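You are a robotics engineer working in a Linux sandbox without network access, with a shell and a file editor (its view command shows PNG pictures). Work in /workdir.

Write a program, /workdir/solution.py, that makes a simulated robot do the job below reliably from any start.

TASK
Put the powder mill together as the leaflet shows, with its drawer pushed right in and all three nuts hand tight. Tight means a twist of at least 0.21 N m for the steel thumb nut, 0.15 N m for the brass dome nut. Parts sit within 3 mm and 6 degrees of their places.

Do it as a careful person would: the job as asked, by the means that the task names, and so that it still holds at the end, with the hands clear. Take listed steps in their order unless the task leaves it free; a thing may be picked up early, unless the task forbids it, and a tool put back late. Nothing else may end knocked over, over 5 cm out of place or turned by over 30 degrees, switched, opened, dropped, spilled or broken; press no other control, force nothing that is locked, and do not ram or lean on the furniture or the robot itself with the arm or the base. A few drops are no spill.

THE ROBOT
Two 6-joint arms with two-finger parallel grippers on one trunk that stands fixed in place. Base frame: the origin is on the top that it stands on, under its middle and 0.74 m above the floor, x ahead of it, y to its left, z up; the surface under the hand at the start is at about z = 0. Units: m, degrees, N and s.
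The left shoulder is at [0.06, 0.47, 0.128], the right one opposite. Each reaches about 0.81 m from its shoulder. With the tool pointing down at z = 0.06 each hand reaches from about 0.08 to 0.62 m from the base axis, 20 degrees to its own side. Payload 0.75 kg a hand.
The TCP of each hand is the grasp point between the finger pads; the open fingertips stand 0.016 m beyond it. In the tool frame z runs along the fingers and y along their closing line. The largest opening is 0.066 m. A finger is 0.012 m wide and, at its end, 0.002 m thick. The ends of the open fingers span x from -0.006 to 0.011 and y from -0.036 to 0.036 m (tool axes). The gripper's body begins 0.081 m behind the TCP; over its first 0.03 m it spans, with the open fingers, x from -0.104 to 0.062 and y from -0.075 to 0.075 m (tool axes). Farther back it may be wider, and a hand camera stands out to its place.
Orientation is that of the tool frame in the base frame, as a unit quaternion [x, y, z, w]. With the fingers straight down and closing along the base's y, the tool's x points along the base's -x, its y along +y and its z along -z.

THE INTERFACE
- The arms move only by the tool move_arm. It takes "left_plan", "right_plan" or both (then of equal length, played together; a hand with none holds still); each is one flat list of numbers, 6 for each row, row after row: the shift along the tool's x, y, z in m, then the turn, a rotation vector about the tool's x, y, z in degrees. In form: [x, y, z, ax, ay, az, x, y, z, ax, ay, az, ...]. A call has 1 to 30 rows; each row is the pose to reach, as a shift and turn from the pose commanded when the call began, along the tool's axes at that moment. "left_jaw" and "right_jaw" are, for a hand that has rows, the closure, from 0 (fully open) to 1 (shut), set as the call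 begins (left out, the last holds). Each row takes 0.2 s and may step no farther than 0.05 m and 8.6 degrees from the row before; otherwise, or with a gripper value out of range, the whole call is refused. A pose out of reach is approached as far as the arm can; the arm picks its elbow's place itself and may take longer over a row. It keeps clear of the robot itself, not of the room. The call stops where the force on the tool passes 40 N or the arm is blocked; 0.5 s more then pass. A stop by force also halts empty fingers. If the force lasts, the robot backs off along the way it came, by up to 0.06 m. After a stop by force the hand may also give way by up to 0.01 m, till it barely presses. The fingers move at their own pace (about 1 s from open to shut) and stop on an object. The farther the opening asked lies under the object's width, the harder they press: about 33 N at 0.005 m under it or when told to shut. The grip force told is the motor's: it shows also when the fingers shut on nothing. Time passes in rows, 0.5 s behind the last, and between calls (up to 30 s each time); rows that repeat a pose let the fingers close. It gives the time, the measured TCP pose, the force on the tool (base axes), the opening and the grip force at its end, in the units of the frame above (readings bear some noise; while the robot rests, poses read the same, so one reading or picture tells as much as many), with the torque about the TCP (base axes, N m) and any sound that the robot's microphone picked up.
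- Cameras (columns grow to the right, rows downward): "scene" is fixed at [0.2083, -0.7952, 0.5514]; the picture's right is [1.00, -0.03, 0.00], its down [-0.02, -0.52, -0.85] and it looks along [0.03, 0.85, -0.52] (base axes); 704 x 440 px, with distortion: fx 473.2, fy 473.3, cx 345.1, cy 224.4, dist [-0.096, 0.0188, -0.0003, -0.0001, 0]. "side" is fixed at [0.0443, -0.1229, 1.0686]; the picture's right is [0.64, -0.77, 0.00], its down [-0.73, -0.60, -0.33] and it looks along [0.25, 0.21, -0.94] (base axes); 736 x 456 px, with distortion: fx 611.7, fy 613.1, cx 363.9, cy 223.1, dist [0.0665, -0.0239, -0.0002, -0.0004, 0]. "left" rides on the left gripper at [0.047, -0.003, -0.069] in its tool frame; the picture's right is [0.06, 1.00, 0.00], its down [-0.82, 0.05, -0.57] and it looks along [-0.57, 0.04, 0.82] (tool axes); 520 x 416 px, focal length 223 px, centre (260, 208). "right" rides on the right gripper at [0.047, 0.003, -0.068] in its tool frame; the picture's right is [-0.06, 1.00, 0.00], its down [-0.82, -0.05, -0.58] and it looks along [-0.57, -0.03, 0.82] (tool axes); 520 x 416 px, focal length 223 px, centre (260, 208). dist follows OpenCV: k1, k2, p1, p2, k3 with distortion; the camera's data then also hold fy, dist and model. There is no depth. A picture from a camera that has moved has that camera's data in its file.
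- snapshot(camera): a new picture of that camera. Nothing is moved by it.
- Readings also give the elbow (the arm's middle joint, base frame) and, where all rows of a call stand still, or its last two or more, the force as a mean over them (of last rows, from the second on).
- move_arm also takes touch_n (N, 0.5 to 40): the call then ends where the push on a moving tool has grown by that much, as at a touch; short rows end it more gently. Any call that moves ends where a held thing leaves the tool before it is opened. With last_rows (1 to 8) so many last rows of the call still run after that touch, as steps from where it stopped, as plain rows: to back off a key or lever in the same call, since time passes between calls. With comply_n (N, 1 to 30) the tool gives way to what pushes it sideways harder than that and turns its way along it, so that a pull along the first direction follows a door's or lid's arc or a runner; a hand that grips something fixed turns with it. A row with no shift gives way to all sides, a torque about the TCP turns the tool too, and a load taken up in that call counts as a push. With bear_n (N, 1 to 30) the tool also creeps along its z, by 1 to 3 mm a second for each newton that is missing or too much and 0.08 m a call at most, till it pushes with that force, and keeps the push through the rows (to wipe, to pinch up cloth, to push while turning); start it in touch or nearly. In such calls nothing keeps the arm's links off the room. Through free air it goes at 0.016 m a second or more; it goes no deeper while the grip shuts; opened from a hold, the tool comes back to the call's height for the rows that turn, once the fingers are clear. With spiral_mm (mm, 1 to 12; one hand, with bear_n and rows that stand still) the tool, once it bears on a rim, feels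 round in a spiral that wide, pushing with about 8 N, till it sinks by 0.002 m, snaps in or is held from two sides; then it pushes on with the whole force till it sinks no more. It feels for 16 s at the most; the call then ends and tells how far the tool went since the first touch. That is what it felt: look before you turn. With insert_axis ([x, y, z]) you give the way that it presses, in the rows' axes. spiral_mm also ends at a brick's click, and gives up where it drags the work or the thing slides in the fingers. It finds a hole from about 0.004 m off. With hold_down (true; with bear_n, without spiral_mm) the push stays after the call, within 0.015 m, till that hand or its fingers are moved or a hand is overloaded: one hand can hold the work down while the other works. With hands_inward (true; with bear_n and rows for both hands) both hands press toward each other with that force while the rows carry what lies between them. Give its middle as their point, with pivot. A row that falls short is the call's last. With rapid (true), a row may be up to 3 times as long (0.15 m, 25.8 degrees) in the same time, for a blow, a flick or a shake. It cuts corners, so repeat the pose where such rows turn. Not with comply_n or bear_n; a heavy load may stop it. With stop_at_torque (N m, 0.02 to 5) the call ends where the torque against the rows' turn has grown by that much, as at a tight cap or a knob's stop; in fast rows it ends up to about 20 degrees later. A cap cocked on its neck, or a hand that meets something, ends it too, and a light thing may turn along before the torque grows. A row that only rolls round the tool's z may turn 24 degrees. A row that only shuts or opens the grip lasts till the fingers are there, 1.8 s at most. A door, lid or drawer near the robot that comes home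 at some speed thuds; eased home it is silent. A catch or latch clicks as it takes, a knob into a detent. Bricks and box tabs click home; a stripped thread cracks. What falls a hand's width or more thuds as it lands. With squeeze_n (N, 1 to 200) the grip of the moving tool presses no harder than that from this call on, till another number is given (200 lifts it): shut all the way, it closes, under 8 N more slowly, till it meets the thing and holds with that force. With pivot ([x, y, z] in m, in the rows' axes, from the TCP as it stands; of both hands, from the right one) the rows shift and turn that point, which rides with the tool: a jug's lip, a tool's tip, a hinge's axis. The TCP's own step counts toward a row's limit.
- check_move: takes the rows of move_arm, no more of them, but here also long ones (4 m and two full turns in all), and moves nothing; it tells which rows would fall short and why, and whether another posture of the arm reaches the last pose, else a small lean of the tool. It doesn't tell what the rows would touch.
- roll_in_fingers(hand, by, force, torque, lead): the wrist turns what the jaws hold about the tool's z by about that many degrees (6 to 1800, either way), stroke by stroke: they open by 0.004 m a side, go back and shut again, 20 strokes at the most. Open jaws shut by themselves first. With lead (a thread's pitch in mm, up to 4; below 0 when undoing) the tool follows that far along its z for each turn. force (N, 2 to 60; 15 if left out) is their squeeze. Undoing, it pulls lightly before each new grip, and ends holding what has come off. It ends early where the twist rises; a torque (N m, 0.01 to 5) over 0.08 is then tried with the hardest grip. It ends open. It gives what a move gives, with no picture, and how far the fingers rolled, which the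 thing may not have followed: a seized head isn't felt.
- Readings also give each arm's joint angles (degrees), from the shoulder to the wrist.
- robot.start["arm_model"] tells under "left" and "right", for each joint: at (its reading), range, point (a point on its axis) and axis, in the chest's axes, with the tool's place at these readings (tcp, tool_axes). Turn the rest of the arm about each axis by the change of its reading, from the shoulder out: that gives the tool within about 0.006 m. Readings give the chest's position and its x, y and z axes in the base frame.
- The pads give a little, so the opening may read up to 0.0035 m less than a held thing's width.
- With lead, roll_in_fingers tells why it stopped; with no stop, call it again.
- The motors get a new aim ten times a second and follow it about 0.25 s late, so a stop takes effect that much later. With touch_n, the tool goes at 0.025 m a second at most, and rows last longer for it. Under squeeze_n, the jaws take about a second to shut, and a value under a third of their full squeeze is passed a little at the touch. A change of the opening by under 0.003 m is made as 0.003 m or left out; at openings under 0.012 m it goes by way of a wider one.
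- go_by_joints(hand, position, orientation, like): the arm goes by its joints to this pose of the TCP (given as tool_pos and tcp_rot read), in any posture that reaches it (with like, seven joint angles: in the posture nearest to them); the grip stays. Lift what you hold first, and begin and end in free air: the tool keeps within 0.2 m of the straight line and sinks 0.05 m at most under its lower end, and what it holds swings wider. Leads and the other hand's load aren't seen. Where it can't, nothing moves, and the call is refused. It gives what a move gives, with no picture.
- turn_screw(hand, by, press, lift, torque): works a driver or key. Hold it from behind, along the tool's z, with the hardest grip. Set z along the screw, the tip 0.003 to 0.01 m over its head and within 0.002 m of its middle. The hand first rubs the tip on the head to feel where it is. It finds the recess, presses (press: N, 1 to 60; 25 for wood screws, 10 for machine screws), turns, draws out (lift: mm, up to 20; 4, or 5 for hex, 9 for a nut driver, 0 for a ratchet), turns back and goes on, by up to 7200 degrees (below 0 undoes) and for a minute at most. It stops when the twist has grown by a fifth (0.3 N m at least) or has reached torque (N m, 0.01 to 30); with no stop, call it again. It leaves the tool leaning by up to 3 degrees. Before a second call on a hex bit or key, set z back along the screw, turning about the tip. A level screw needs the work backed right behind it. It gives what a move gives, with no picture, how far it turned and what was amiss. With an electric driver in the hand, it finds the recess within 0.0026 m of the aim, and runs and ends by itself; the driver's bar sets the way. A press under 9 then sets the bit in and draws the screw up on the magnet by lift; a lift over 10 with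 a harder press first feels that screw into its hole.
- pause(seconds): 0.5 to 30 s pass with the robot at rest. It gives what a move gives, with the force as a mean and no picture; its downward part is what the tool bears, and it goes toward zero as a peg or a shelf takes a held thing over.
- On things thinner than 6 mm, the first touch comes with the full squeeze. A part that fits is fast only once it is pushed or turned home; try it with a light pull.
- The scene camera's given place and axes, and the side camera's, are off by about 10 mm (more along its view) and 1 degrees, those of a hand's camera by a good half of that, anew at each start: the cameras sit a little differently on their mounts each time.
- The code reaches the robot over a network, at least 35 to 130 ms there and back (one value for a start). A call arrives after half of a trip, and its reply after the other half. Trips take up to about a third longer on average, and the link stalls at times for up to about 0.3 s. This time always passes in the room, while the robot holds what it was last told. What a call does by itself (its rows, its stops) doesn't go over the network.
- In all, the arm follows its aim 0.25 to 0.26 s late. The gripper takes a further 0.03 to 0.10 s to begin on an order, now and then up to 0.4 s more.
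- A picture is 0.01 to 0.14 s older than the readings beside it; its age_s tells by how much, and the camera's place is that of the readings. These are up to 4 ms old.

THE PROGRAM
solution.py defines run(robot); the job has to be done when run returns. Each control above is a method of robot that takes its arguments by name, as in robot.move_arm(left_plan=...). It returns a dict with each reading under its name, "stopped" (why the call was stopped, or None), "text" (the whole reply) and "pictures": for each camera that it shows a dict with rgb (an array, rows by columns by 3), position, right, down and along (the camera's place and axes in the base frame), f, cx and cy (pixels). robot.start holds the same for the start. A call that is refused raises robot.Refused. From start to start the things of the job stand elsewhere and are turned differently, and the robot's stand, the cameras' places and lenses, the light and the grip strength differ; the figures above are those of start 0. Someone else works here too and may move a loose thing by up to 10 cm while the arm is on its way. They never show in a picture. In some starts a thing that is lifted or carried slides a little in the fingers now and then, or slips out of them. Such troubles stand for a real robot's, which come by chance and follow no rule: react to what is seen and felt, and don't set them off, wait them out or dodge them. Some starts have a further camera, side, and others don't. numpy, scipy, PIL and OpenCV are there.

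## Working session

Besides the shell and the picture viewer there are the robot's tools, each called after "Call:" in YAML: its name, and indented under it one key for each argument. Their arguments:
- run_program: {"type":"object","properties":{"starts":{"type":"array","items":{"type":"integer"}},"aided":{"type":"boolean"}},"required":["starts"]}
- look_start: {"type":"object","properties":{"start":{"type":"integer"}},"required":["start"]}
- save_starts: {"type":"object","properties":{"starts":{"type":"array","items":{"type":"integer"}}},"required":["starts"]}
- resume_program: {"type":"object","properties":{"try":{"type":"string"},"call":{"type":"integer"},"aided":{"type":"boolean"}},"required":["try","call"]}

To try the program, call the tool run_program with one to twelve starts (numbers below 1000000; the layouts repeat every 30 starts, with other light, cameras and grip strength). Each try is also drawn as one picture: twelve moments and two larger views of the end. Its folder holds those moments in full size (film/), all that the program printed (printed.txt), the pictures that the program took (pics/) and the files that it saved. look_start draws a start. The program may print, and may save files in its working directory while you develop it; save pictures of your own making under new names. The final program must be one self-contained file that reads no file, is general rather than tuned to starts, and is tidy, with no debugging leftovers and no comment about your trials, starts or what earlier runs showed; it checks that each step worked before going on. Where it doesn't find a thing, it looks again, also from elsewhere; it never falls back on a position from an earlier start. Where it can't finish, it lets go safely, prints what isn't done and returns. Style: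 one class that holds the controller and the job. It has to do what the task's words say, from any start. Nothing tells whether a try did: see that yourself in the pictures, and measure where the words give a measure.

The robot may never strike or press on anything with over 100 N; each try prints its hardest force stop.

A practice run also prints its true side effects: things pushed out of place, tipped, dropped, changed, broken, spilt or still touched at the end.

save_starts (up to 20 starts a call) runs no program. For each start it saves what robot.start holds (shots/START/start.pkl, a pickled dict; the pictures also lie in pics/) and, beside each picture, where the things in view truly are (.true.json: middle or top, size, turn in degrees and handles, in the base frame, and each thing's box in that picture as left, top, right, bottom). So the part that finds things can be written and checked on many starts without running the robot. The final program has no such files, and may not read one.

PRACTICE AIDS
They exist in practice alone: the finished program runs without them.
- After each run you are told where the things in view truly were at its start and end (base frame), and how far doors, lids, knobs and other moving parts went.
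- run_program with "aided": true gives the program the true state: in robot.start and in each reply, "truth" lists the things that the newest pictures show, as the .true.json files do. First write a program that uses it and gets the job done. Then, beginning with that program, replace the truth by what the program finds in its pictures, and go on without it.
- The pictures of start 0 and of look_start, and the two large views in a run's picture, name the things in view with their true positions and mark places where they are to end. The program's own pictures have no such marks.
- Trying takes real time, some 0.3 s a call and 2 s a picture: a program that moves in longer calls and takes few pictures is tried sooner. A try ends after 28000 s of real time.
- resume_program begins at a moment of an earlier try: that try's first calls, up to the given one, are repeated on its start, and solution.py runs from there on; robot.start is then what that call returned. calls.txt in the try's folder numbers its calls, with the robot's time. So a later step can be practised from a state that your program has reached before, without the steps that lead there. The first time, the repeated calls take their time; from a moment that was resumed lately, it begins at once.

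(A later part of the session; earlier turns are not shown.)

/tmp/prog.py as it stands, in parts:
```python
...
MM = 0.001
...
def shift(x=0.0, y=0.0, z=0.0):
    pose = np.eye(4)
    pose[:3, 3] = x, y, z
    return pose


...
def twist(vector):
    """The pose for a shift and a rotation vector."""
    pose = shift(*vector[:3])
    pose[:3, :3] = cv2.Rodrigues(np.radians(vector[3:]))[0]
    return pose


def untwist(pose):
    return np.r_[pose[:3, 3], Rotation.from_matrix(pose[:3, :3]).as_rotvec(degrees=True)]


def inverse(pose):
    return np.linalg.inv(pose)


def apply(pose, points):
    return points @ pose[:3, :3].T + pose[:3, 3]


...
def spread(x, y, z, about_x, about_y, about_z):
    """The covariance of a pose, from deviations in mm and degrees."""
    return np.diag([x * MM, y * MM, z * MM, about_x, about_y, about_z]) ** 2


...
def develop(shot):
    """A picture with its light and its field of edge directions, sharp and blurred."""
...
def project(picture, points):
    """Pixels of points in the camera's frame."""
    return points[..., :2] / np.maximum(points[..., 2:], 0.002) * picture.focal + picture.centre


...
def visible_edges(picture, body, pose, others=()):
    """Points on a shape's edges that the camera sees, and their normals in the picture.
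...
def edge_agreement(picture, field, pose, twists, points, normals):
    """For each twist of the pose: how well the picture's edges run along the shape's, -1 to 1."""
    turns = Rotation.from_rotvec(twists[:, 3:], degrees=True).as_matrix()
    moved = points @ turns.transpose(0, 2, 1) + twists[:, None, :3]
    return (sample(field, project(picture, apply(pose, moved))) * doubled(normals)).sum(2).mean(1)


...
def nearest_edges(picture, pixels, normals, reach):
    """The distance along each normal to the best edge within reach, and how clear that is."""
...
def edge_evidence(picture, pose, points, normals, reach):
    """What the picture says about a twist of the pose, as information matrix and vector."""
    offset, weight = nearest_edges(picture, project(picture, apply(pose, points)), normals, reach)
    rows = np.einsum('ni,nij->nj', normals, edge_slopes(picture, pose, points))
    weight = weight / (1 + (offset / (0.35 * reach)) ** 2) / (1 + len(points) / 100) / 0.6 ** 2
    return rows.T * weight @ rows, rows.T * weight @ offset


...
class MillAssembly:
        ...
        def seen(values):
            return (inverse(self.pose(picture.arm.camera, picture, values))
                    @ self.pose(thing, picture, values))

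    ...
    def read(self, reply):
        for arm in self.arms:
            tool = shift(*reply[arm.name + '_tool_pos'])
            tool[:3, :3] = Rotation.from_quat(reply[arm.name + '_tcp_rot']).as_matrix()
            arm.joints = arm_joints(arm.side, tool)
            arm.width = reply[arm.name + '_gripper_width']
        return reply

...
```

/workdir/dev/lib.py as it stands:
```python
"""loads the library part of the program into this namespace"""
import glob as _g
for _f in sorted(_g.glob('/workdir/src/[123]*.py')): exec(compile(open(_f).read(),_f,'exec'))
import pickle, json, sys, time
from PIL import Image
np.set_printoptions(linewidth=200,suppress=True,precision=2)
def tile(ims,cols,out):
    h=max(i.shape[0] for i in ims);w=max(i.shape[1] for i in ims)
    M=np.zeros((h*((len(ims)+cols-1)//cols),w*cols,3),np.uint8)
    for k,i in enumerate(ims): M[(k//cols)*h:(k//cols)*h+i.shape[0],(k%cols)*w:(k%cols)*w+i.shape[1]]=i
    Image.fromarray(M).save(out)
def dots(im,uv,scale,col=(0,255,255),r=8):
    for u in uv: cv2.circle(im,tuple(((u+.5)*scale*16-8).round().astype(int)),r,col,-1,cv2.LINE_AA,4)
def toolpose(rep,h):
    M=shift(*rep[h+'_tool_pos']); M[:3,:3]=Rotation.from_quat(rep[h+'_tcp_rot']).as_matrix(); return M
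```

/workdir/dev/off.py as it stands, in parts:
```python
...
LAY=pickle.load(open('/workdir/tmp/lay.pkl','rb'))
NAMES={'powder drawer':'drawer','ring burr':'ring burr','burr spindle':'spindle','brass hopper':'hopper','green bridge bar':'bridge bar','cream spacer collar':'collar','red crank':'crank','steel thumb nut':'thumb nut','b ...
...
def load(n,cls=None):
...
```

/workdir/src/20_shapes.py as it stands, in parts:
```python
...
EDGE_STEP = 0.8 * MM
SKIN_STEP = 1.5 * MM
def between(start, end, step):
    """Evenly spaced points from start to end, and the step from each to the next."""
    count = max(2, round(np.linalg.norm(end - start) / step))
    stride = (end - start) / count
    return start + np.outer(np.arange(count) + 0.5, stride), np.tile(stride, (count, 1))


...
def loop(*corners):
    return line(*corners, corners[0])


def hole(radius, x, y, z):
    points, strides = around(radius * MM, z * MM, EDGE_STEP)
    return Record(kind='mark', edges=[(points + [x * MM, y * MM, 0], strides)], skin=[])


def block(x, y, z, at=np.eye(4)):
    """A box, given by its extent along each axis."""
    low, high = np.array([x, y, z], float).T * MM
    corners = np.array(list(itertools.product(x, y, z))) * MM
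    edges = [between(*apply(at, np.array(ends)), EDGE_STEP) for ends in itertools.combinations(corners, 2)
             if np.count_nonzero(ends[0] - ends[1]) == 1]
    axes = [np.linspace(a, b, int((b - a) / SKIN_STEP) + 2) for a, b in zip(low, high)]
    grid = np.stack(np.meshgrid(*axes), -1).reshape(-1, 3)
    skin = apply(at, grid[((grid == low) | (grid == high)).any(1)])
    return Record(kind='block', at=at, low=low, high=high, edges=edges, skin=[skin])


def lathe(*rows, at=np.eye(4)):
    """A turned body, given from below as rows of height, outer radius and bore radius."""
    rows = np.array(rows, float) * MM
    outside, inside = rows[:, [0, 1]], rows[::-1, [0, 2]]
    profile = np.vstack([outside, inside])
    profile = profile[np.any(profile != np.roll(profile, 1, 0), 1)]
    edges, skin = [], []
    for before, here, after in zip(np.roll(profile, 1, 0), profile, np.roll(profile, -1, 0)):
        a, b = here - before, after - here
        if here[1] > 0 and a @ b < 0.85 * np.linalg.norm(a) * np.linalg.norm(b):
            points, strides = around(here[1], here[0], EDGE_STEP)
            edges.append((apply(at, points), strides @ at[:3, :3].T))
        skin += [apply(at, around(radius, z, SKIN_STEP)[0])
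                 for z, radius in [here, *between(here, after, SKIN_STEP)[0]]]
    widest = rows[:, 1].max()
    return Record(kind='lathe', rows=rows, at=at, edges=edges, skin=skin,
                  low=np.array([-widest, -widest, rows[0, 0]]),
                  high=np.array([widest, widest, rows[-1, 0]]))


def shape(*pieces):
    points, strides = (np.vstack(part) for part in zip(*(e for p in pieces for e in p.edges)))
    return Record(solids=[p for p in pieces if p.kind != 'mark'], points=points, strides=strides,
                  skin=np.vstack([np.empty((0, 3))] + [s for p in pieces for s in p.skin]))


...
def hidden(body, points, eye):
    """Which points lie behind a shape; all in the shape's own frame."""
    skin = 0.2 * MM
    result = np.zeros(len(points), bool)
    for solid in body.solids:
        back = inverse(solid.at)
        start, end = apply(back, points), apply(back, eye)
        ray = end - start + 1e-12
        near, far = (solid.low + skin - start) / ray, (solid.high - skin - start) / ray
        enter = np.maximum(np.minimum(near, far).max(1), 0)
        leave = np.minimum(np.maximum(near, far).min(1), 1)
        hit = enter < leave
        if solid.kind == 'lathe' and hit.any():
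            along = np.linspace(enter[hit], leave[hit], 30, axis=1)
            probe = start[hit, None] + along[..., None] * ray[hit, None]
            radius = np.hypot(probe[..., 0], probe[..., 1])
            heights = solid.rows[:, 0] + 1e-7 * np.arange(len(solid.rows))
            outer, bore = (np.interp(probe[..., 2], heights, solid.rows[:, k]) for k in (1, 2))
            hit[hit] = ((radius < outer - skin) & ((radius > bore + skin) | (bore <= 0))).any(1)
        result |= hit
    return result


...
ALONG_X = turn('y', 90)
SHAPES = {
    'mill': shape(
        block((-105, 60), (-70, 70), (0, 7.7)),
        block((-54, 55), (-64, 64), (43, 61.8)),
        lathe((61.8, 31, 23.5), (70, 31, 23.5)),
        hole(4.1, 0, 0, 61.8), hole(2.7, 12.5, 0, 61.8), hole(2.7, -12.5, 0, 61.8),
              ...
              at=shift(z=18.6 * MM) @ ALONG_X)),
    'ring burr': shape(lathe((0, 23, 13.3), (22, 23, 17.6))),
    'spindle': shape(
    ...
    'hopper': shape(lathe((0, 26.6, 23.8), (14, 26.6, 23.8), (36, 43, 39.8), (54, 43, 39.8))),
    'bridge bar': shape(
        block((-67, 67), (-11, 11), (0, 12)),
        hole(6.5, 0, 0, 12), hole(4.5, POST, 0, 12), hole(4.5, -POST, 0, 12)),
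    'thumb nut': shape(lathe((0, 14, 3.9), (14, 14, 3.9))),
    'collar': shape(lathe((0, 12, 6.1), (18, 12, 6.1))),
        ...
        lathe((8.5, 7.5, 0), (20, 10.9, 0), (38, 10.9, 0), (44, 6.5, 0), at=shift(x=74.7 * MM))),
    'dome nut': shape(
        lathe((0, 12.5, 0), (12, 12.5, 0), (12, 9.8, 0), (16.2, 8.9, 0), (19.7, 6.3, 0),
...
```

View /workdir/tmp/a.png

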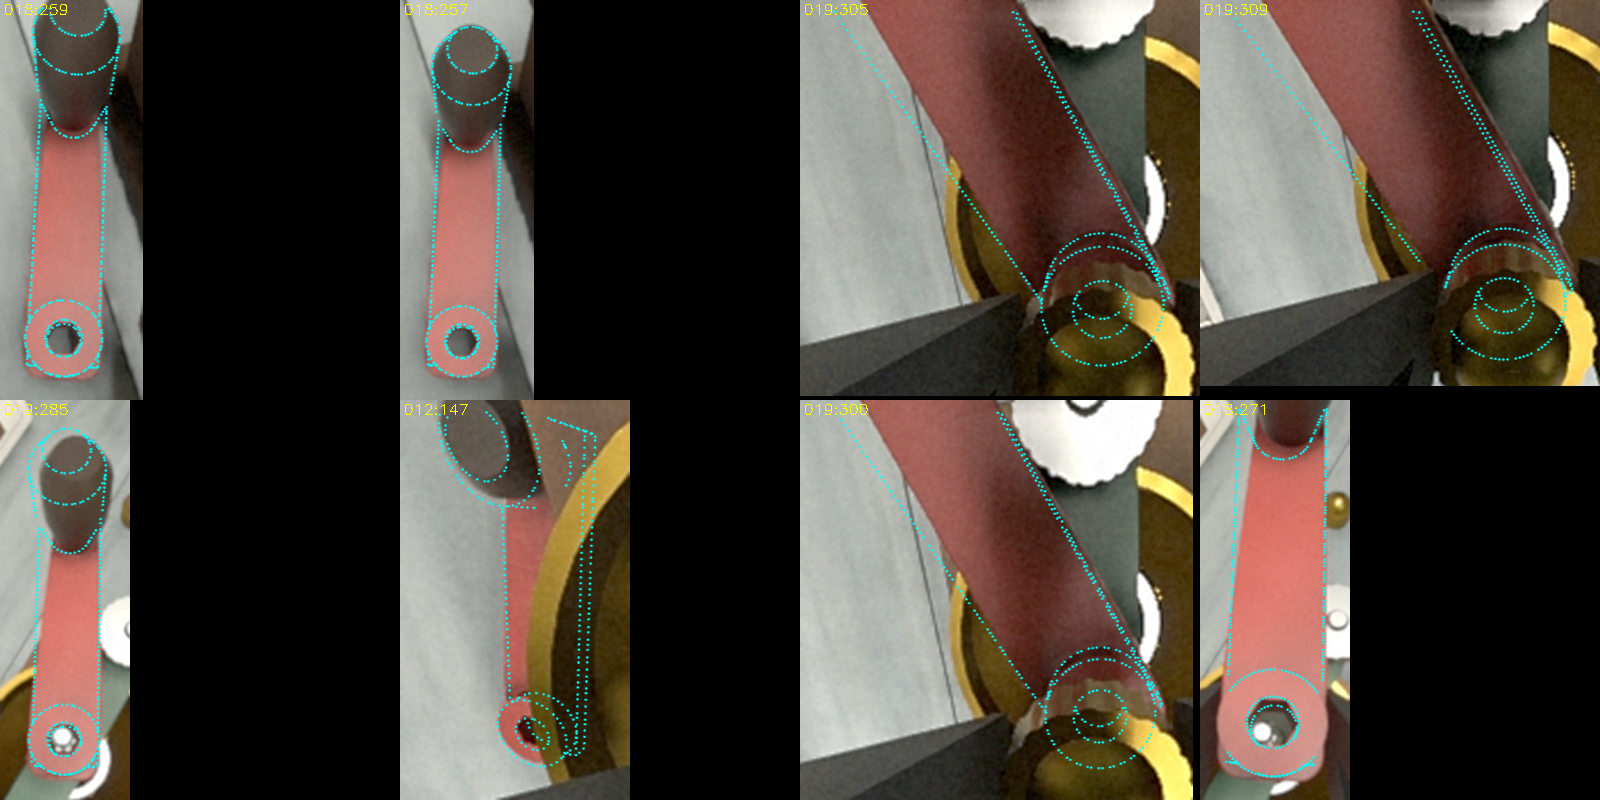

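```bash
cd /workdir/dev; python - <<'E'
p='/workdir/src/20_shapes.py'; s=open(p).read()
a=s.index('def block'); b=s.index('def lathe')
s=s[:a]+'''def block(x, y, z, at=np.eye(4), taper=1.0):
    """A box, given by its extent along each axis; its width changes by a factor along x."""
    def placed(points):
        points[:, 1] *= np.interp(points[:, 0], (low[0], high[0]), (1, taper))
        return apply(at, points)

    low, high = np.array([x, y, z], float).T * MM
    corners = np.array(list(itertools.product(x, y, z))) * MM
    edges = [between(*placed(np.array(ends)), EDGE_STEP) for ends in itertools.combinations(corners, 2)
             if np.count_nonzero(ends[0] - ends[1]) == 1]
    axes = [np.linspace(a, b, int((b - a) / SKIN_STEP) + 2) for a, b in zip(low, high)]
    grid = np.stack(np.meshgrid(*axes), -1).reshape(-1, 3)
    skin = placed(grid[((grid == low) | (grid == high)).any(1)])
    return Record(kind='block', at=at, taper=taper, low=low, high=high, edges=edges, skin=[skin])


'''+s[b:]
s=s.replace('''        if solid.kind == 'lathe' and hit.any():
            along = np.linspace(enter[hit], leave[hit], 30, axis=1)
            probe = start[hit, None] + along[..., None] * ray[hit, None]
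            radius = np.hypot(probe[..., 0], probe[..., 1])
            heights = solid.rows[:, 0] + 1e-7 * np.arange(len(solid.rows))
            outer, bore = (np.interp(probe[..., 2], heights, solid.rows[:, k]) for k in (1, 2))
            hit[hit] = ((radius < outer - skin) & ((radius > bore + skin) | (bore <= 0))).any(1)
        result |= hit
''','''        if hit.any() and (solid.kind == 'lathe' or solid.taper < 1):
            along = np.linspace(enter[hit], leave[hit], 30)
            x, y, z = (start[hit] + along[..., None] * ray[hit]).T
            if solid.kind == 'lathe':
                radius, heights = np.hypot(x, y), solid.rows[:, 0] + 1e-7 * np.arange(len(solid.rows))
                outer, bore = (np.interp(z, heights, solid.rows[:, k]) for k in (1, 2))
                inside = (radius < outer - skin) & ((radius > bore + skin) | (bore <= 0))
            else:
                scale = np.interp(x, (solid.low[0], solid.high[0]), (1, solid.taper))
                inside = np.abs(y) < scale * solid.high[1] - skin
            hit[hit] = inside.any(1)
        result |= hit
''')
open(p,'w').write(s)
E
cat > refine.py <<'E'
from lib import *
import glob
B={
'crank':(dict(x0=-11.5,x1=83,w=11,w1=8,h=8.5,R=11.5,r=5.4,kx=74.7,k0=7.5,z1=20,k1=10.9,z2=38,k2=10.9,z3=44,k3=6.5),
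  lambda x0,x1,w,w1,h,R,r,kx,k0,z1,k1,z2,k2,z3,k3:shape(block((x0,x1),(-w,w),(0,h),taper=w1/w),lathe((h,R,r),(18,R,r)),lathe((h,k0,0),(z1,k1,0),(z2,k2,0),(z3,k3,0),at=shift(x=kx*MM)))),
'ring burr':(dict(R=23,r0=13.3,r1=17.9),lambda R,r0,r1:shape(lathe((0,R,r0),(22,R,r1)))),
'hopper':(dict(R0=26.6,r0=23.8,z1=14,z2=36,R=43,r=39.8),lambda R0,r0,z1,z2,R,r:shape(lathe((0,R0,r0),(z1,R0,r0),(z2,R,r),(54,R,r)))),
'bridge bar':(dict(L=67,w=11,r=6.5,r2=4.5),lambda L,w,r,r2:shape(block((-L,L),(-w,w),(0,12)),hole(r,0,0,12),hole(r2,52,0,12),hole(r2,-52,0,12))),
'thumb nut':(dict(R=14,r=3.9),lambda R,r:shape(lathe((0,R,r),(14,R,r)))),
'collar':(dict(R=12,r=6.1),lambda R,r:shape(lathe((0,R,r),(18,R,r)))),
'dome nut':(dict(R=12.5,h=12,r1=9.8,r2=8.9,r3=6.3),lambda R,h,r1,r2,r3:shape(lathe((0,R,0),(h,R,0),(h,r1,0),(16.2,r2,0),(19.7,r3,0),(21.4,3.4,0),(22,0,0)))),
'drawer':(dict(L=43.6,w=28,l=40.2,v=24.6,k0=-61,k1=-54,kr=8.8,kz=18.6),lambda L,w,l,v,k0,k1,kr,kz:shape(block((-L,L),(-w,w),(0,33)),loop((-l,-v,33),(l,-v,33),(l,v,33),(-l,v,33)),lathe((k0,kr,0),(k1,kr,0),(k1,3.5,0),(-L,3.5,0),at=shift(z=kz*MM)@ALONG_X))),
}
def data(kind):
    out=[]; seen=set()
    for f in sorted(glob.glob('/workdir/runs/0*/ov/*.pkl')):
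        d=pickle.load(open(f,'rb'))
        if 'poses' not in d: continue
        for n,(k,M) in d['poses'].items():
            if k!=kind or M[2,3]>.3: continue
            key=tuple(np.round(M[:3,3]/.008))
            p=Record(focal=d['focal'],centre=np.array([259.5,207.5]),free=np.unpackbits(d['free']).reshape(416,520))
            oth=[(SHAPES[kk],MM_) for nn,(kk,MM_) in d['poses'].items() if nn!=n and np.linalg.norm(MM_[:3,3]-M[:3,3])<.16]
            P,N=visible_edges(p,SHAPES[k],M,oth)
            if len(P)<45 or key in seen: continue
            q=develop(dict(rgb=d['rgb'],f=d['focal'],cx=260,cy=208)); q.free=p.free
            if edge_agreement(q,q.field,M,np.zeros((1,6)),P,N)[0]<.35: continue
            seen.add(key); out.append([q,M,oth,M,len(P)])
    return sorted(out,key=lambda r:-r[4])[:12]
PRI=inverse(spread(.8,.8,.5,.7,.7,3))
def score(sh,D,keep=False):
    s=0
    for r in D:
        p,M0,oth,M,_=r; P,N=visible_edges(p,sh,M,oth)
        for it in range(3 if keep else 1):
            I,b=edge_evidence(p,M,P,N,3 if keep and it==0 else 2); M=M@twist(np.linalg.solve(I+PRI,b-PRI@untwist(inverse(M0)@M)))
        if keep: r[3]=M
        o,w=nearest_edges(p,project(p,apply(M,P)),N,2.5); s+=(w*np.exp(-.5*(o/.7)**2)).mean()
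    return s/len(D)
for kind in sys.argv[1].split(','):
    par,mk=B[kind]; D=data(kind); s0=score(SHAPES[kind],D,True)
    for step in (.8,.4,.3,.15):
        score(mk(**par),D,True); best=score(mk(**par),D)
        for k in par:
            for sg in (1,-1):
                for it in range(4):
                    q=dict(par); q[k]+=sg*step; v=score(mk(**q),D)
                    if v>best+3e-4: best,par=v,q
                    else: break
    print(kind,len(D),f'{s0:.3f}->{best:.3f}',{k:round(v,1) for k,v in par.items()},flush=True)
E
export OMP_NUM_THREADS=1; (python refine.py crank,"thumb nut",collar > /tmp/o1.txt 2>&1 & python refine.py "ring burr,hopper,bridge bar,dome nut,drawer" > /tmp/o2.txt 2>&1; wait); cat /tmp/o1.txt /tmp/o2.txt
```

```text
crank 12 0.521->0.776 {'x0': -11.3, 'x1': 82.8, 'w': 13.0, 'w1': 8, 'h': 10.4, 'R': 11.1, 'r': 4.9, 'kx': 75.3, 'k0': 7.1, 'z1': 20.3, 'k1': 10.7, 'z2': 37.4, 'k2': 11.1, 'z3': 44.3, 'k3': 7.0}
thumb nut 12 0.634->0.687 {'R': 13.8, 'r': 4.3}
collar 12 0.738->0.768 {'R': 12, 'r': 6.2}
ring burr 12 0.573->0.804 {'R': 22.2, 'r0': 13.2, 'r1': 17.9}
hopper 12 0.700->0.705 {'R0': 27.0, 'r0': 23.7, 'z1': 14.3, 'z2': 36, 'R': 43, 'r': 39.8}
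bridge bar 12 0.760->0.786 {'L': 66.8, 'w': 11, 'r': 6.7, 'r2': 4.5}
dome nut 11 0.786->0.823 {'R': 12.5, 'h': 12.3, 'r1': 12.5, 'r2': 8.9, 'r3': 5.5}
drawer 12 0.831->0.883 {'L': 43.6, 'w': 27.4, 'l': 40.5, 'v': 24.5, 'k0': -60.5, 'k1': -54, 'kr': 8.7, 'kz': 18.8}
```

```bash
cd /workdir/dev; python - <<'E'
from off import *
S={}
for k in LAY:
    for t in LAY[k]:
        if t['name'] in NAMES: S.setdefault(t['name'],set()).add(tuple(t['size']))
for k,v in S.items(): print(k,sorted(v))
E
grep -h "grip " ../runs/0*/printed.txt | grep -v regrip | cut -c1-40 | sort | uniq; python close.py "ring burr,dome nut,hopper,drawer" 2
```

```text
powder drawer [(0.056, 0.107, 0.033)]
ring burr [(0.046, 0.046, 0.022)]
burr spindle [(0.024, 0.024, 0.141)]
brass hopper [(0.086, 0.086, 0.054)]
green bridge bar [(0.134, 0.022, 0.012)]
cream spacer collar [(0.024, 0.023, 0.018)]
red crank [(0.096, 0.024, 0.044)]
steel thumb nut [(0.028, 0.028, 0.014)]
brass dome nut [(0.025, 0.025, 0.022)]
   grip bridge bar 0.0218 [ 0.95  0.48  
   grip collar 0.0229 [ 0.97 -1.25 -0.01
   grip crank 0.0234 [ 0.36 -1.42 -0.42 
   grip dome nut 0.0234 [-0.29  0.3   1.
   grip hopper 0.0043 [-2.46 -0.05  1.42
   grip ring burr 0.0439 [ 0.3  -0.4   3
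   grip spindle 0.0097 [ 1.21  0.33 -1.0
   grip spindle 0.0097 [-0.32  0.49  0.0
   grip thumb nut 2 0.0263 [ 0.16 -0.43 
```

View /workdir/tmp/a.png

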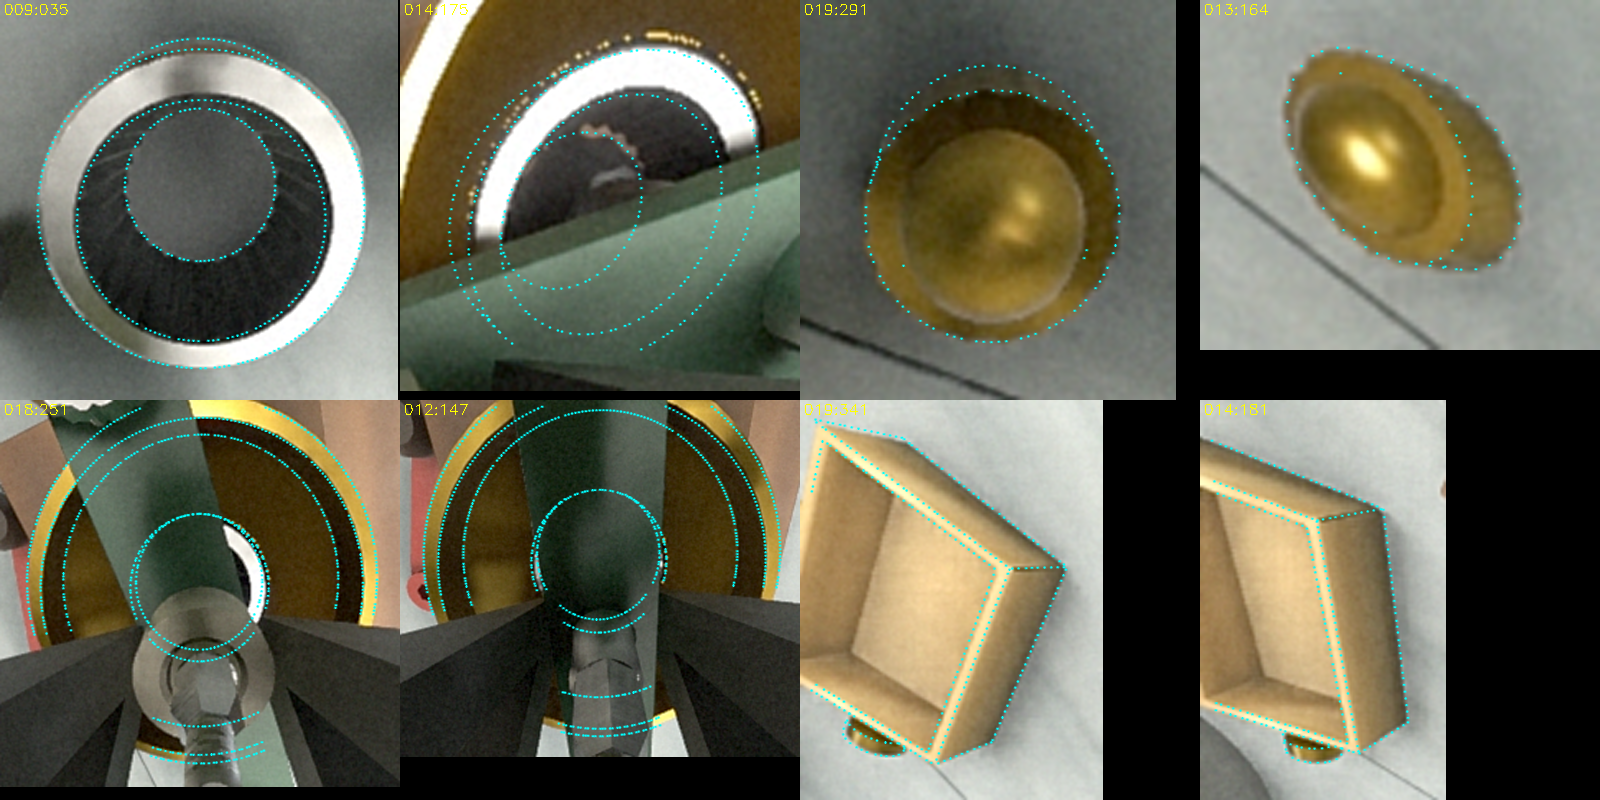

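```bash
cd /workdir; ls src dev; wc -l src/*; cat src/10_head.py src/20_shapes.py
```

```text
dev:
__pycache__
base.py
build.py
cal0.py
chk0.py
close.py
col0.py
ex2.py
fd0.py
fing.py
fing2.py
fitgeo.py
fitgeo2.py
fix1.py
fix2.py
geo.py
harness.py
helpers.py
kerr.py
kin.py
lay.py
lens.py
lf.py
lib.py
mont.py
off.py
ov.py
pole.py
reach.py
refine.py
rough.py
sv.py
t1.py
t10.py
t11.py
t2.py
t3.py
t4.py
t5.py
t6.py
t7.py
t8.py
t9.py
vis.py
zoom.py

src:
10_head.py
20_shapes.py
30_vision.py
35_map.py
36_parts.py
37_find.py
40_state.py
50_motion.py
60_plan.py
70_handle.py
  145 src/10_head.py
  196 src/20_shapes.py
  137 src/30_vision.py
   28 src/35_map.py
   43 src/36_parts.py
   94 src/37_find.py
  179 src/40_state.py
   88 src/50_motion.py
  117 src/60_plan.py
   74 src/70_handle.py
 1101 total
"""Puts the powder mill together with two arms and their hand cameras.

One Kalman filter holds the errors of both arms, the mounts of their cameras and the pose of
every thing. It is fed by fitting the edges of known shapes to the pictures; the mill, which is
screwed to the bench, serves as the calibration target. Grasps and paths are chosen against a
height map of the bench. Lengths are in metres and angles in degrees; shapes are drawn in mm.
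"""
import itertools
from types import SimpleNamespace as Record

import cv2
import numpy as np
from scipy.linalg import block_diag
from scipy.ndimage import gaussian_filter1d
from scipy.sparse.csgraph import dijkstra
from scipy.spatial.transform import Rotation

MM = 0.001


# ---------------------------------------------------------------------------- poses

def shift(x=0.0, y=0.0, z=0.0):
    pose = np.eye(4)
    pose[:3, 3] = x, y, z
    return pose


def turn(axis, degrees):
    """A rotation about the axis 'x', 'y' or 'z'."""
    i, j = {'x': (1, 2), 'y': (2, 0), 'z': (0, 1)}[axis]
    pose = np.eye(4)
    pose[i, i] = pose[j, j] = np.cos(np.radians(degrees))
    pose[j, i] = np.sin(np.radians(degrees))
    pose[i, j] = -pose[j, i]
    return pose


def twist(vector):
    """The pose for a shift and a rotation vector."""
    pose = shift(*vector[:3])
    pose[:3, :3] = cv2.Rodrigues(np.radians(vector[3:]))[0]
    return pose


def untwist(pose):
    return np.r_[pose[:3, 3], Rotation.from_matrix(pose[:3, :3]).as_rotvec(degrees=True)]


def inverse(pose):
    return np.linalg.inv(pose)


def apply(pose, points):
    return points @ pose[:3, :3].T + pose[:3, 3]


def heading(pose):
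    """The direction of a pose's x axis on the bench."""
    return np.degrees(np.arctan2(pose[1, 0], pose[0, 0]))


def tilt(pose):
    """The angle between a pose's z axis and the vertical."""
    return np.degrees(np.arccos(np.clip(pose[2, 2], -1, 1)))


def gap(a, b):
    """How far apart two poses are, with a turn counted by the arc at 0.1 m."""
    return np.linalg.norm(a[:3, 3] - b[:3, 3]) + 0.07 * np.linalg.norm(a[:3, :3] - b[:3, :3])


def spread(x, y, z, about_x, about_y, about_z):
    """The covariance of a pose, from deviations in mm and degrees."""
    return np.diag([x * MM, y * MM, z * MM, about_x, about_y, about_z]) ** 2


def spread_of(pose, covariance):
    """The covariance of a pose that rides on a frame with the given covariance."""
    back = pose[:3, :3].T
    lever = np.radians(np.cross(np.eye(3), pose[:3, 3]).T)
    carry = np.block([[back, back @ lever], [np.zeros((3, 3)), back]])
    return carry @ covariance @ carry.T


# ---------------------------------------------------------------------------- the arms

SIDES = {'left': 1, 'right': -1}
SHOULDER = np.array([0.06, 0.47, 0.128])
UPPER_ARM = np.array([0.0596, 0.0, 0.3])
FOREARM = 0.3
HAND = 0.1997
JOINT_RANGE = np.array([[-171, 171], [-100, 66], [22, 174], [-170, 170], [-100, 122], [-170, 170]])
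JOINT_PLAY = np.array([0.17, 0.8, 0.48, 0.22, 0.22, 0.2])
OPENING = 0.066
FINGERTIP = 0.016
PAD = shift(x=3 * MM, z=9 * MM)
DOWN = turn('y', 180)


def shoulder(side):
    return SHOULDER * [1, side, 1]


def arm_links(side, joints):
    """The poses of the elbow, the wrist and the TCP."""
    waist, lift, bend, swivel, pitch, roll = joints
    elbow = (shift(*shoulder(side)) @ turn('z', -side * waist) @ turn('y', lift)
             @ shift(*UPPER_ARM) @ turn('y', bend))
    wrist = elbow @ shift(z=FOREARM) @ turn('z', -side * swivel) @ turn('y', pitch)
    return elbow, wrist, wrist @ turn('z', -side * roll) @ shift(z=HAND)


def arm_joints(side, tool):
    """The joint angles for a pose of the TCP; the elbow is straight where that is too far."""
    x, y, z = tool[:3, 3] - HAND * tool[:3, 2] - shoulder(side)
    upper, crook = np.linalg.norm(UPPER_ARM), np.arctan2(UPPER_ARM[0], UPPER_ARM[2])
    cosine = np.clip((x * x + y * y + z * z - upper ** 2 - FOREARM ** 2) / (2 * upper * FOREARM), -1, 1)
    fold = np.arccos(cosine)
    inner = np.arctan2(FOREARM * np.sin(fold), upper + FOREARM * cosine)
    waist, lift, bend = np.degrees(
        [np.arctan2(y, x), np.arctan2(np.hypot(x, y), z) - inner - crook, fold + crook])
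    rest = (turn('z', waist) @ turn('y', lift + bend)).T @ tool
    swivel, roll = np.degrees([np.arctan2(rest[1, 2], rest[0, 2]),
                               np.arctan2(rest[2, 1], -rest[2, 0])])
    return np.array([-side * waist, lift, bend, -side * swivel, tilt(rest), -side * roll])


def in_range(joints):
    return bool(np.all((joints > JOINT_RANGE[:, 0]) & (joints < JOINT_RANGE[:, 1])))


def subdivide(side, path, stride, swing):
    """A joint path with no step of the TCP longer than stride or wider than swing."""
    result = [path[0]]
    for start, end in zip(path, path[1:]):
        for count in itertools.count(1):
            piece = np.linspace(start, end, count + 1)
            tools = [arm_links(side, joints)[2] for joints in piece]
            steps = np.array([untwist(inverse(a) @ b) for a, b in zip(tools, tools[1:])])
            if np.all(np.linalg.norm(steps.reshape(-1, 2, 3), axis=2) < [stride, swing]):
                break
        result.extend(piece[1:])
    return result


# ---------------------------------------------------------------------------- shapes

EDGE_STEP = 0.8 * MM
SKIN_STEP = 1.5 * MM


def between(start, end, step):
    """Evenly spaced points from start to end, and the step from each to the next."""
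    count = max(2, round(np.linalg.norm(end - start) / step))
    stride = (end - start) / count
    return start + np.outer(np.arange(count) + 0.5, stride), np.tile(stride, (count, 1))


def around(radius, z, step):
    """The same for a circle about the z axis."""
    count = max(8, round(2 * np.pi * radius / step))
    angle = np.arange(count) * 2 * np.pi / count
    x, y = radius * np.cos(angle), radius * np.sin(angle)
    return np.c_[x, y, np.full(count, z)], np.c_[-y, x, np.zeros(count)] * 2 * np.pi / count


def line(*corners):
    """Edges on a surface, such as the rim of a recess."""
    corners = np.array(corners, float) * MM
    return Record(kind='mark', edges=[between(a, b, EDGE_STEP) for a, b in zip(corners, corners[1:])],
                  skin=[])


def loop(*corners):
    return line(*corners, corners[0])


def hole(radius, x, y, z):
    points, strides = around(radius * MM, z * MM, EDGE_STEP)
    return Record(kind='mark', edges=[(points + [x * MM, y * MM, 0], strides)], skin=[])


def block(x, y, z, at=np.eye(4), taper=1.0):
    """A box, given by its extent along each axis; its width changes by a factor along x."""
    def placed(points):
        points[:, 1] *= np.interp(points[:, 0], (low[0], high[0]), (1, taper))
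        return apply(at, points)

    low, high = np.array([x, y, z], float).T * MM
    corners = np.array(list(itertools.product(x, y, z))) * MM
    edges = [between(*placed(np.array(ends)), EDGE_STEP) for ends in itertools.combinations(corners, 2)
             if np.count_nonzero(ends[0] - ends[1]) == 1]
    axes = [np.linspace(a, b, int((b - a) / SKIN_STEP) + 2) for a, b in zip(low, high)]
    grid = np.stack(np.meshgrid(*axes), -1).reshape(-1, 3)
    skin = placed(grid[((grid == low) | (grid == high)).any(1)])
    return Record(kind='block', at=at, taper=taper, low=low, high=high, edges=edges, skin=[skin])


def lathe(*rows, at=np.eye(4)):
    """A turned body, given from below as rows of height, outer radius and bore radius."""
    rows = np.array(rows, float) * MM
    outside, inside = rows[:, [0, 1]], rows[::-1, [0, 2]]
    profile = np.vstack([outside, inside])
    profile = profile[np.any(profile != np.roll(profile, 1, 0), 1)]
    edges, skin = [], []
    for before, here, after in zip(np.roll(profile, 1, 0), profile, np.roll(profile, -1, 0)):
        a, b = here - before, after - here
        if here[1] > 0 and a @ b < 0.85 * np.linalg.norm(a) * np.linalg.norm(b):
            points, strides = around(here[1], here[0], EDGE_STEP)
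            edges.append((apply(at, points), strides @ at[:3, :3].T))
        skin += [apply(at, around(radius, z, SKIN_STEP)[0])
                 for z, radius in [here, *between(here, after, SKIN_STEP)[0]]]
    widest = rows[:, 1].max()
    return Record(kind='lathe', rows=rows, at=at, edges=edges, skin=skin,
                  low=np.array([-widest, -widest, rows[0, 0]]),
                  high=np.array([widest, widest, rows[-1, 0]]))


def shape(*pieces):
    points, strides = (np.vstack(part) for part in zip(*(e for p in pieces for e in p.edges)))
    return Record(solids=[p for p in pieces if p.kind != 'mark'], points=points, strides=strides,
                  skin=np.vstack([np.empty((0, 3))] + [s for p in pieces for s in p.skin]))


def contour(solid, eye):
    """The edges along which a turned body curves away from the eye."""
    x, y, height = apply(inverse(solid.at), eye)
    for (z0, r0, _), (z1, r1, _) in zip(solid.rows, solid.rows[1:]):
        if z1 - z0 < MM:
            continue
        cosine = (r0 + (r1 - r0) * (height - z0) / (z1 - z0)) / (np.hypot(x, y) + 1e-9)
        for sign in (1, -1) if abs(cosine) < 1 else ():
            angle = np.arctan2(y, x) + sign * np.arccos(cosine)
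            ends = [[r * np.cos(angle), r * np.sin(angle), z] for r, z in ((r0, z0), (r1, z1))]
            yield between(*apply(solid.at, np.array(ends)), EDGE_STEP)


def hidden(body, points, eye):
    """Which points lie behind a shape; all in the shape's own frame."""
    skin = 0.2 * MM
    result = np.zeros(len(points), bool)
    for solid in body.solids:
        back = inverse(solid.at)
        start, end = apply(back, points), apply(back, eye)
        ray = end - start + 1e-12
        near, far = (solid.low + skin - start) / ray, (solid.high - skin - start) / ray
        enter = np.maximum(np.minimum(near, far).max(1), 0)
        leave = np.minimum(np.maximum(near, far).min(1), 1)
        hit = enter < leave
        if hit.any() and (solid.kind == 'lathe' or solid.taper < 1):
            along = np.linspace(enter[hit], leave[hit], 30)
            x, y, z = (start[hit] + along[..., None] * ray[hit]).T
            if solid.kind == 'lathe':
                radius, heights = np.hypot(x, y), solid.rows[:, 0] + 1e-7 * np.arange(len(solid.rows))
                outer, bore = (np.interp(z, heights, solid.rows[:, k]) for k in (1, 2))
                inside = (radius < outer - skin) & ((radius > bore + skin) | (bore <= 0))
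            else:
                scale = np.interp(x, (solid.low[0], solid.high[0]), (1, solid.taper))
                inside = np.abs(y) < scale * solid.high[1] - skin
            hit[hit] = inside.any(1)
        result |= hit
    return result


POST = 52
ALONG_X = turn('y', 90)
SHAPES = {
    'mill': shape(
        block((-105, 60), (-70, 70), (0, 7.7)),
        block((-54, 55), (-64, 64), (43, 61.8)),
        lathe((61.8, 31, 23.5), (70, 31, 23.5)),
        hole(4.1, 0, 0, 61.8), hole(2.7, 12.5, 0, 61.8), hole(2.7, -12.5, 0, 61.8),
        *(piece for s in (1, -1) for piece in (
            block((-52, 52), sorted((32 * s, 60.5 * s)), (7.7, 43)),
            lathe((61.8, 6, 0), (130, 6, 0), (130, 3.9, 0), (156.5, 3.9, 0),
                  at=shift(y=s * POST * MM)),
            line((-12.3, 70 * s, 2), (-12.3, 92.3 * s, 2), (12.3, 92.3 * s, 2), (12.3, 70 * s, 2))))),
    'stand': shape(block((-20, 20), (-20, 20), (0, 20))),
    'leaflet': shape(*(block((0, 1), (-210, 210), (0, 282), at=turn('z', angle) @ shift(x=-0.0965) @ turn('y', 20))
                       for angle in (0, 180))),
    'drawer': shape(
        block((-43.6, 43.6), (-28, 28), (0, 33)),
        loop((-40.2, -24.6, 33), (40.2, -24.6, 33), (40.2, 24.6, 33), (-40.2, 24.6, 33)),
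        lathe((-61, 8.8, 0), (-54, 8.8, 0), (-54, 3.5, 0), (-43.6, 3.5, 0),
              at=shift(z=18.6 * MM) @ ALONG_X)),
    'ring burr': shape(lathe((0, 23, 13.3), (22, 23, 17.6))),
    'spindle': shape(
        lathe((0, 3.7, 0), (13, 3.7, 0), (13, 11.7, 0), (35, 7.1, 0), (35, 6, 0), (110, 6, 0),
              (110, 5, 0), (127.4, 5, 0), (127.4, 3, 0), (141, 3, 0))),
    'hopper': shape(lathe((0, 26.6, 23.8), (14, 26.6, 23.8), (36, 43, 39.8), (54, 43, 39.8))),
    'bridge bar': shape(
        block((-67, 67), (-11, 11), (0, 12)),
        hole(6.5, 0, 0, 12), hole(4.5, POST, 0, 12), hole(4.5, -POST, 0, 12)),
    'thumb nut': shape(lathe((0, 14, 3.9), (14, 14, 3.9))),
    'collar': shape(lathe((0, 12, 6.1), (18, 12, 6.1))),
    'crank': shape(
        block((-8, 84), (-11, 11), (0, 8.5)),
        lathe((8.5, 11, 5.3), (18, 11, 5.3)),
        lathe((8.5, 7.5, 0), (20, 10.9, 0), (38, 10.9, 0), (44, 6.5, 0), at=shift(x=74.7 * MM))),
    'dome nut': shape(
        lathe((0, 12.5, 0), (12, 12.5, 0), (12, 9.8, 0), (16.2, 8.9, 0), (19.7, 6.3, 0),
              (21.4, 3.4, 0), (22, 0, 0))),
}


def finger_edges(width):
    """The clearest edges of both fingers at this opening, in the tool's frame."""
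    edges = [((-2.05, 0.25, 13), (-17.4, 4.44, -30)), ((9.16, 3.07, 13), (16.8, 19.5, -25)),
             ((1.42, 2.15, -5), (-7.56, 4.6, -30)), ((-0.5, -0.1, 15.1), (6, -0.05, 15.3))]
    return shape(*(line(*[(x, s * (y + width / 2 / MM), z) for x, y, z in edge])
                   for edge in edges for s in (1, -1)))


def finger_hull(width, side, heights, count=2):
    """Points on the wedge that encloses a finger, at these distances from its tip."""
    points = []
    for up in heights:
        across = np.linspace(-2 - 0.37 * up, 9 + 0.22 * up, count)
        outward = np.linspace(0, 2.2 + 0.43 * up, count)
        points += [(x, side * (y + width / 2 / MM), FINGERTIP / MM - up)
                   for x in across for y in outward if x in across[[0, -1]] or y in outward[[0, -1]]]
    return np.array(points) * MM


def finger_points(width):
    heights = [0, 3, 6, 10, 14, 19, 25, 32, 40, 50, 60, 72, 85]
    return np.vstack([finger_hull(width, side, heights, 5) for side in (1, -1)])


def gripper_points(width):
    """Points on the fingers, the gripper's body and the wrist, in the tool's frame."""
    parts = [finger_points(width)]
    for x, y, levels in (((-106, 66), (-77, 77), (-76, -95, -115, -135)),
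                         ((-60, 60), (-60, 60), (-160, -185, -210, -235))):
        grid = np.stack(np.meshgrid(np.linspace(*x, 19), np.linspace(*y, 17), levels), -1).reshape(-1, 3)
        outer = np.isin(grid[:, 0], x) | np.isin(grid[:, 1], y) | (grid[:, 2] == -76)
        parts.append(grid[outer] * MM)
    camera = itertools.product((32, 42, 52, 62), (-15, -5, 5, 15), (-56,))
    return np.vstack([*parts, np.array(list(camera)) * MM])
```

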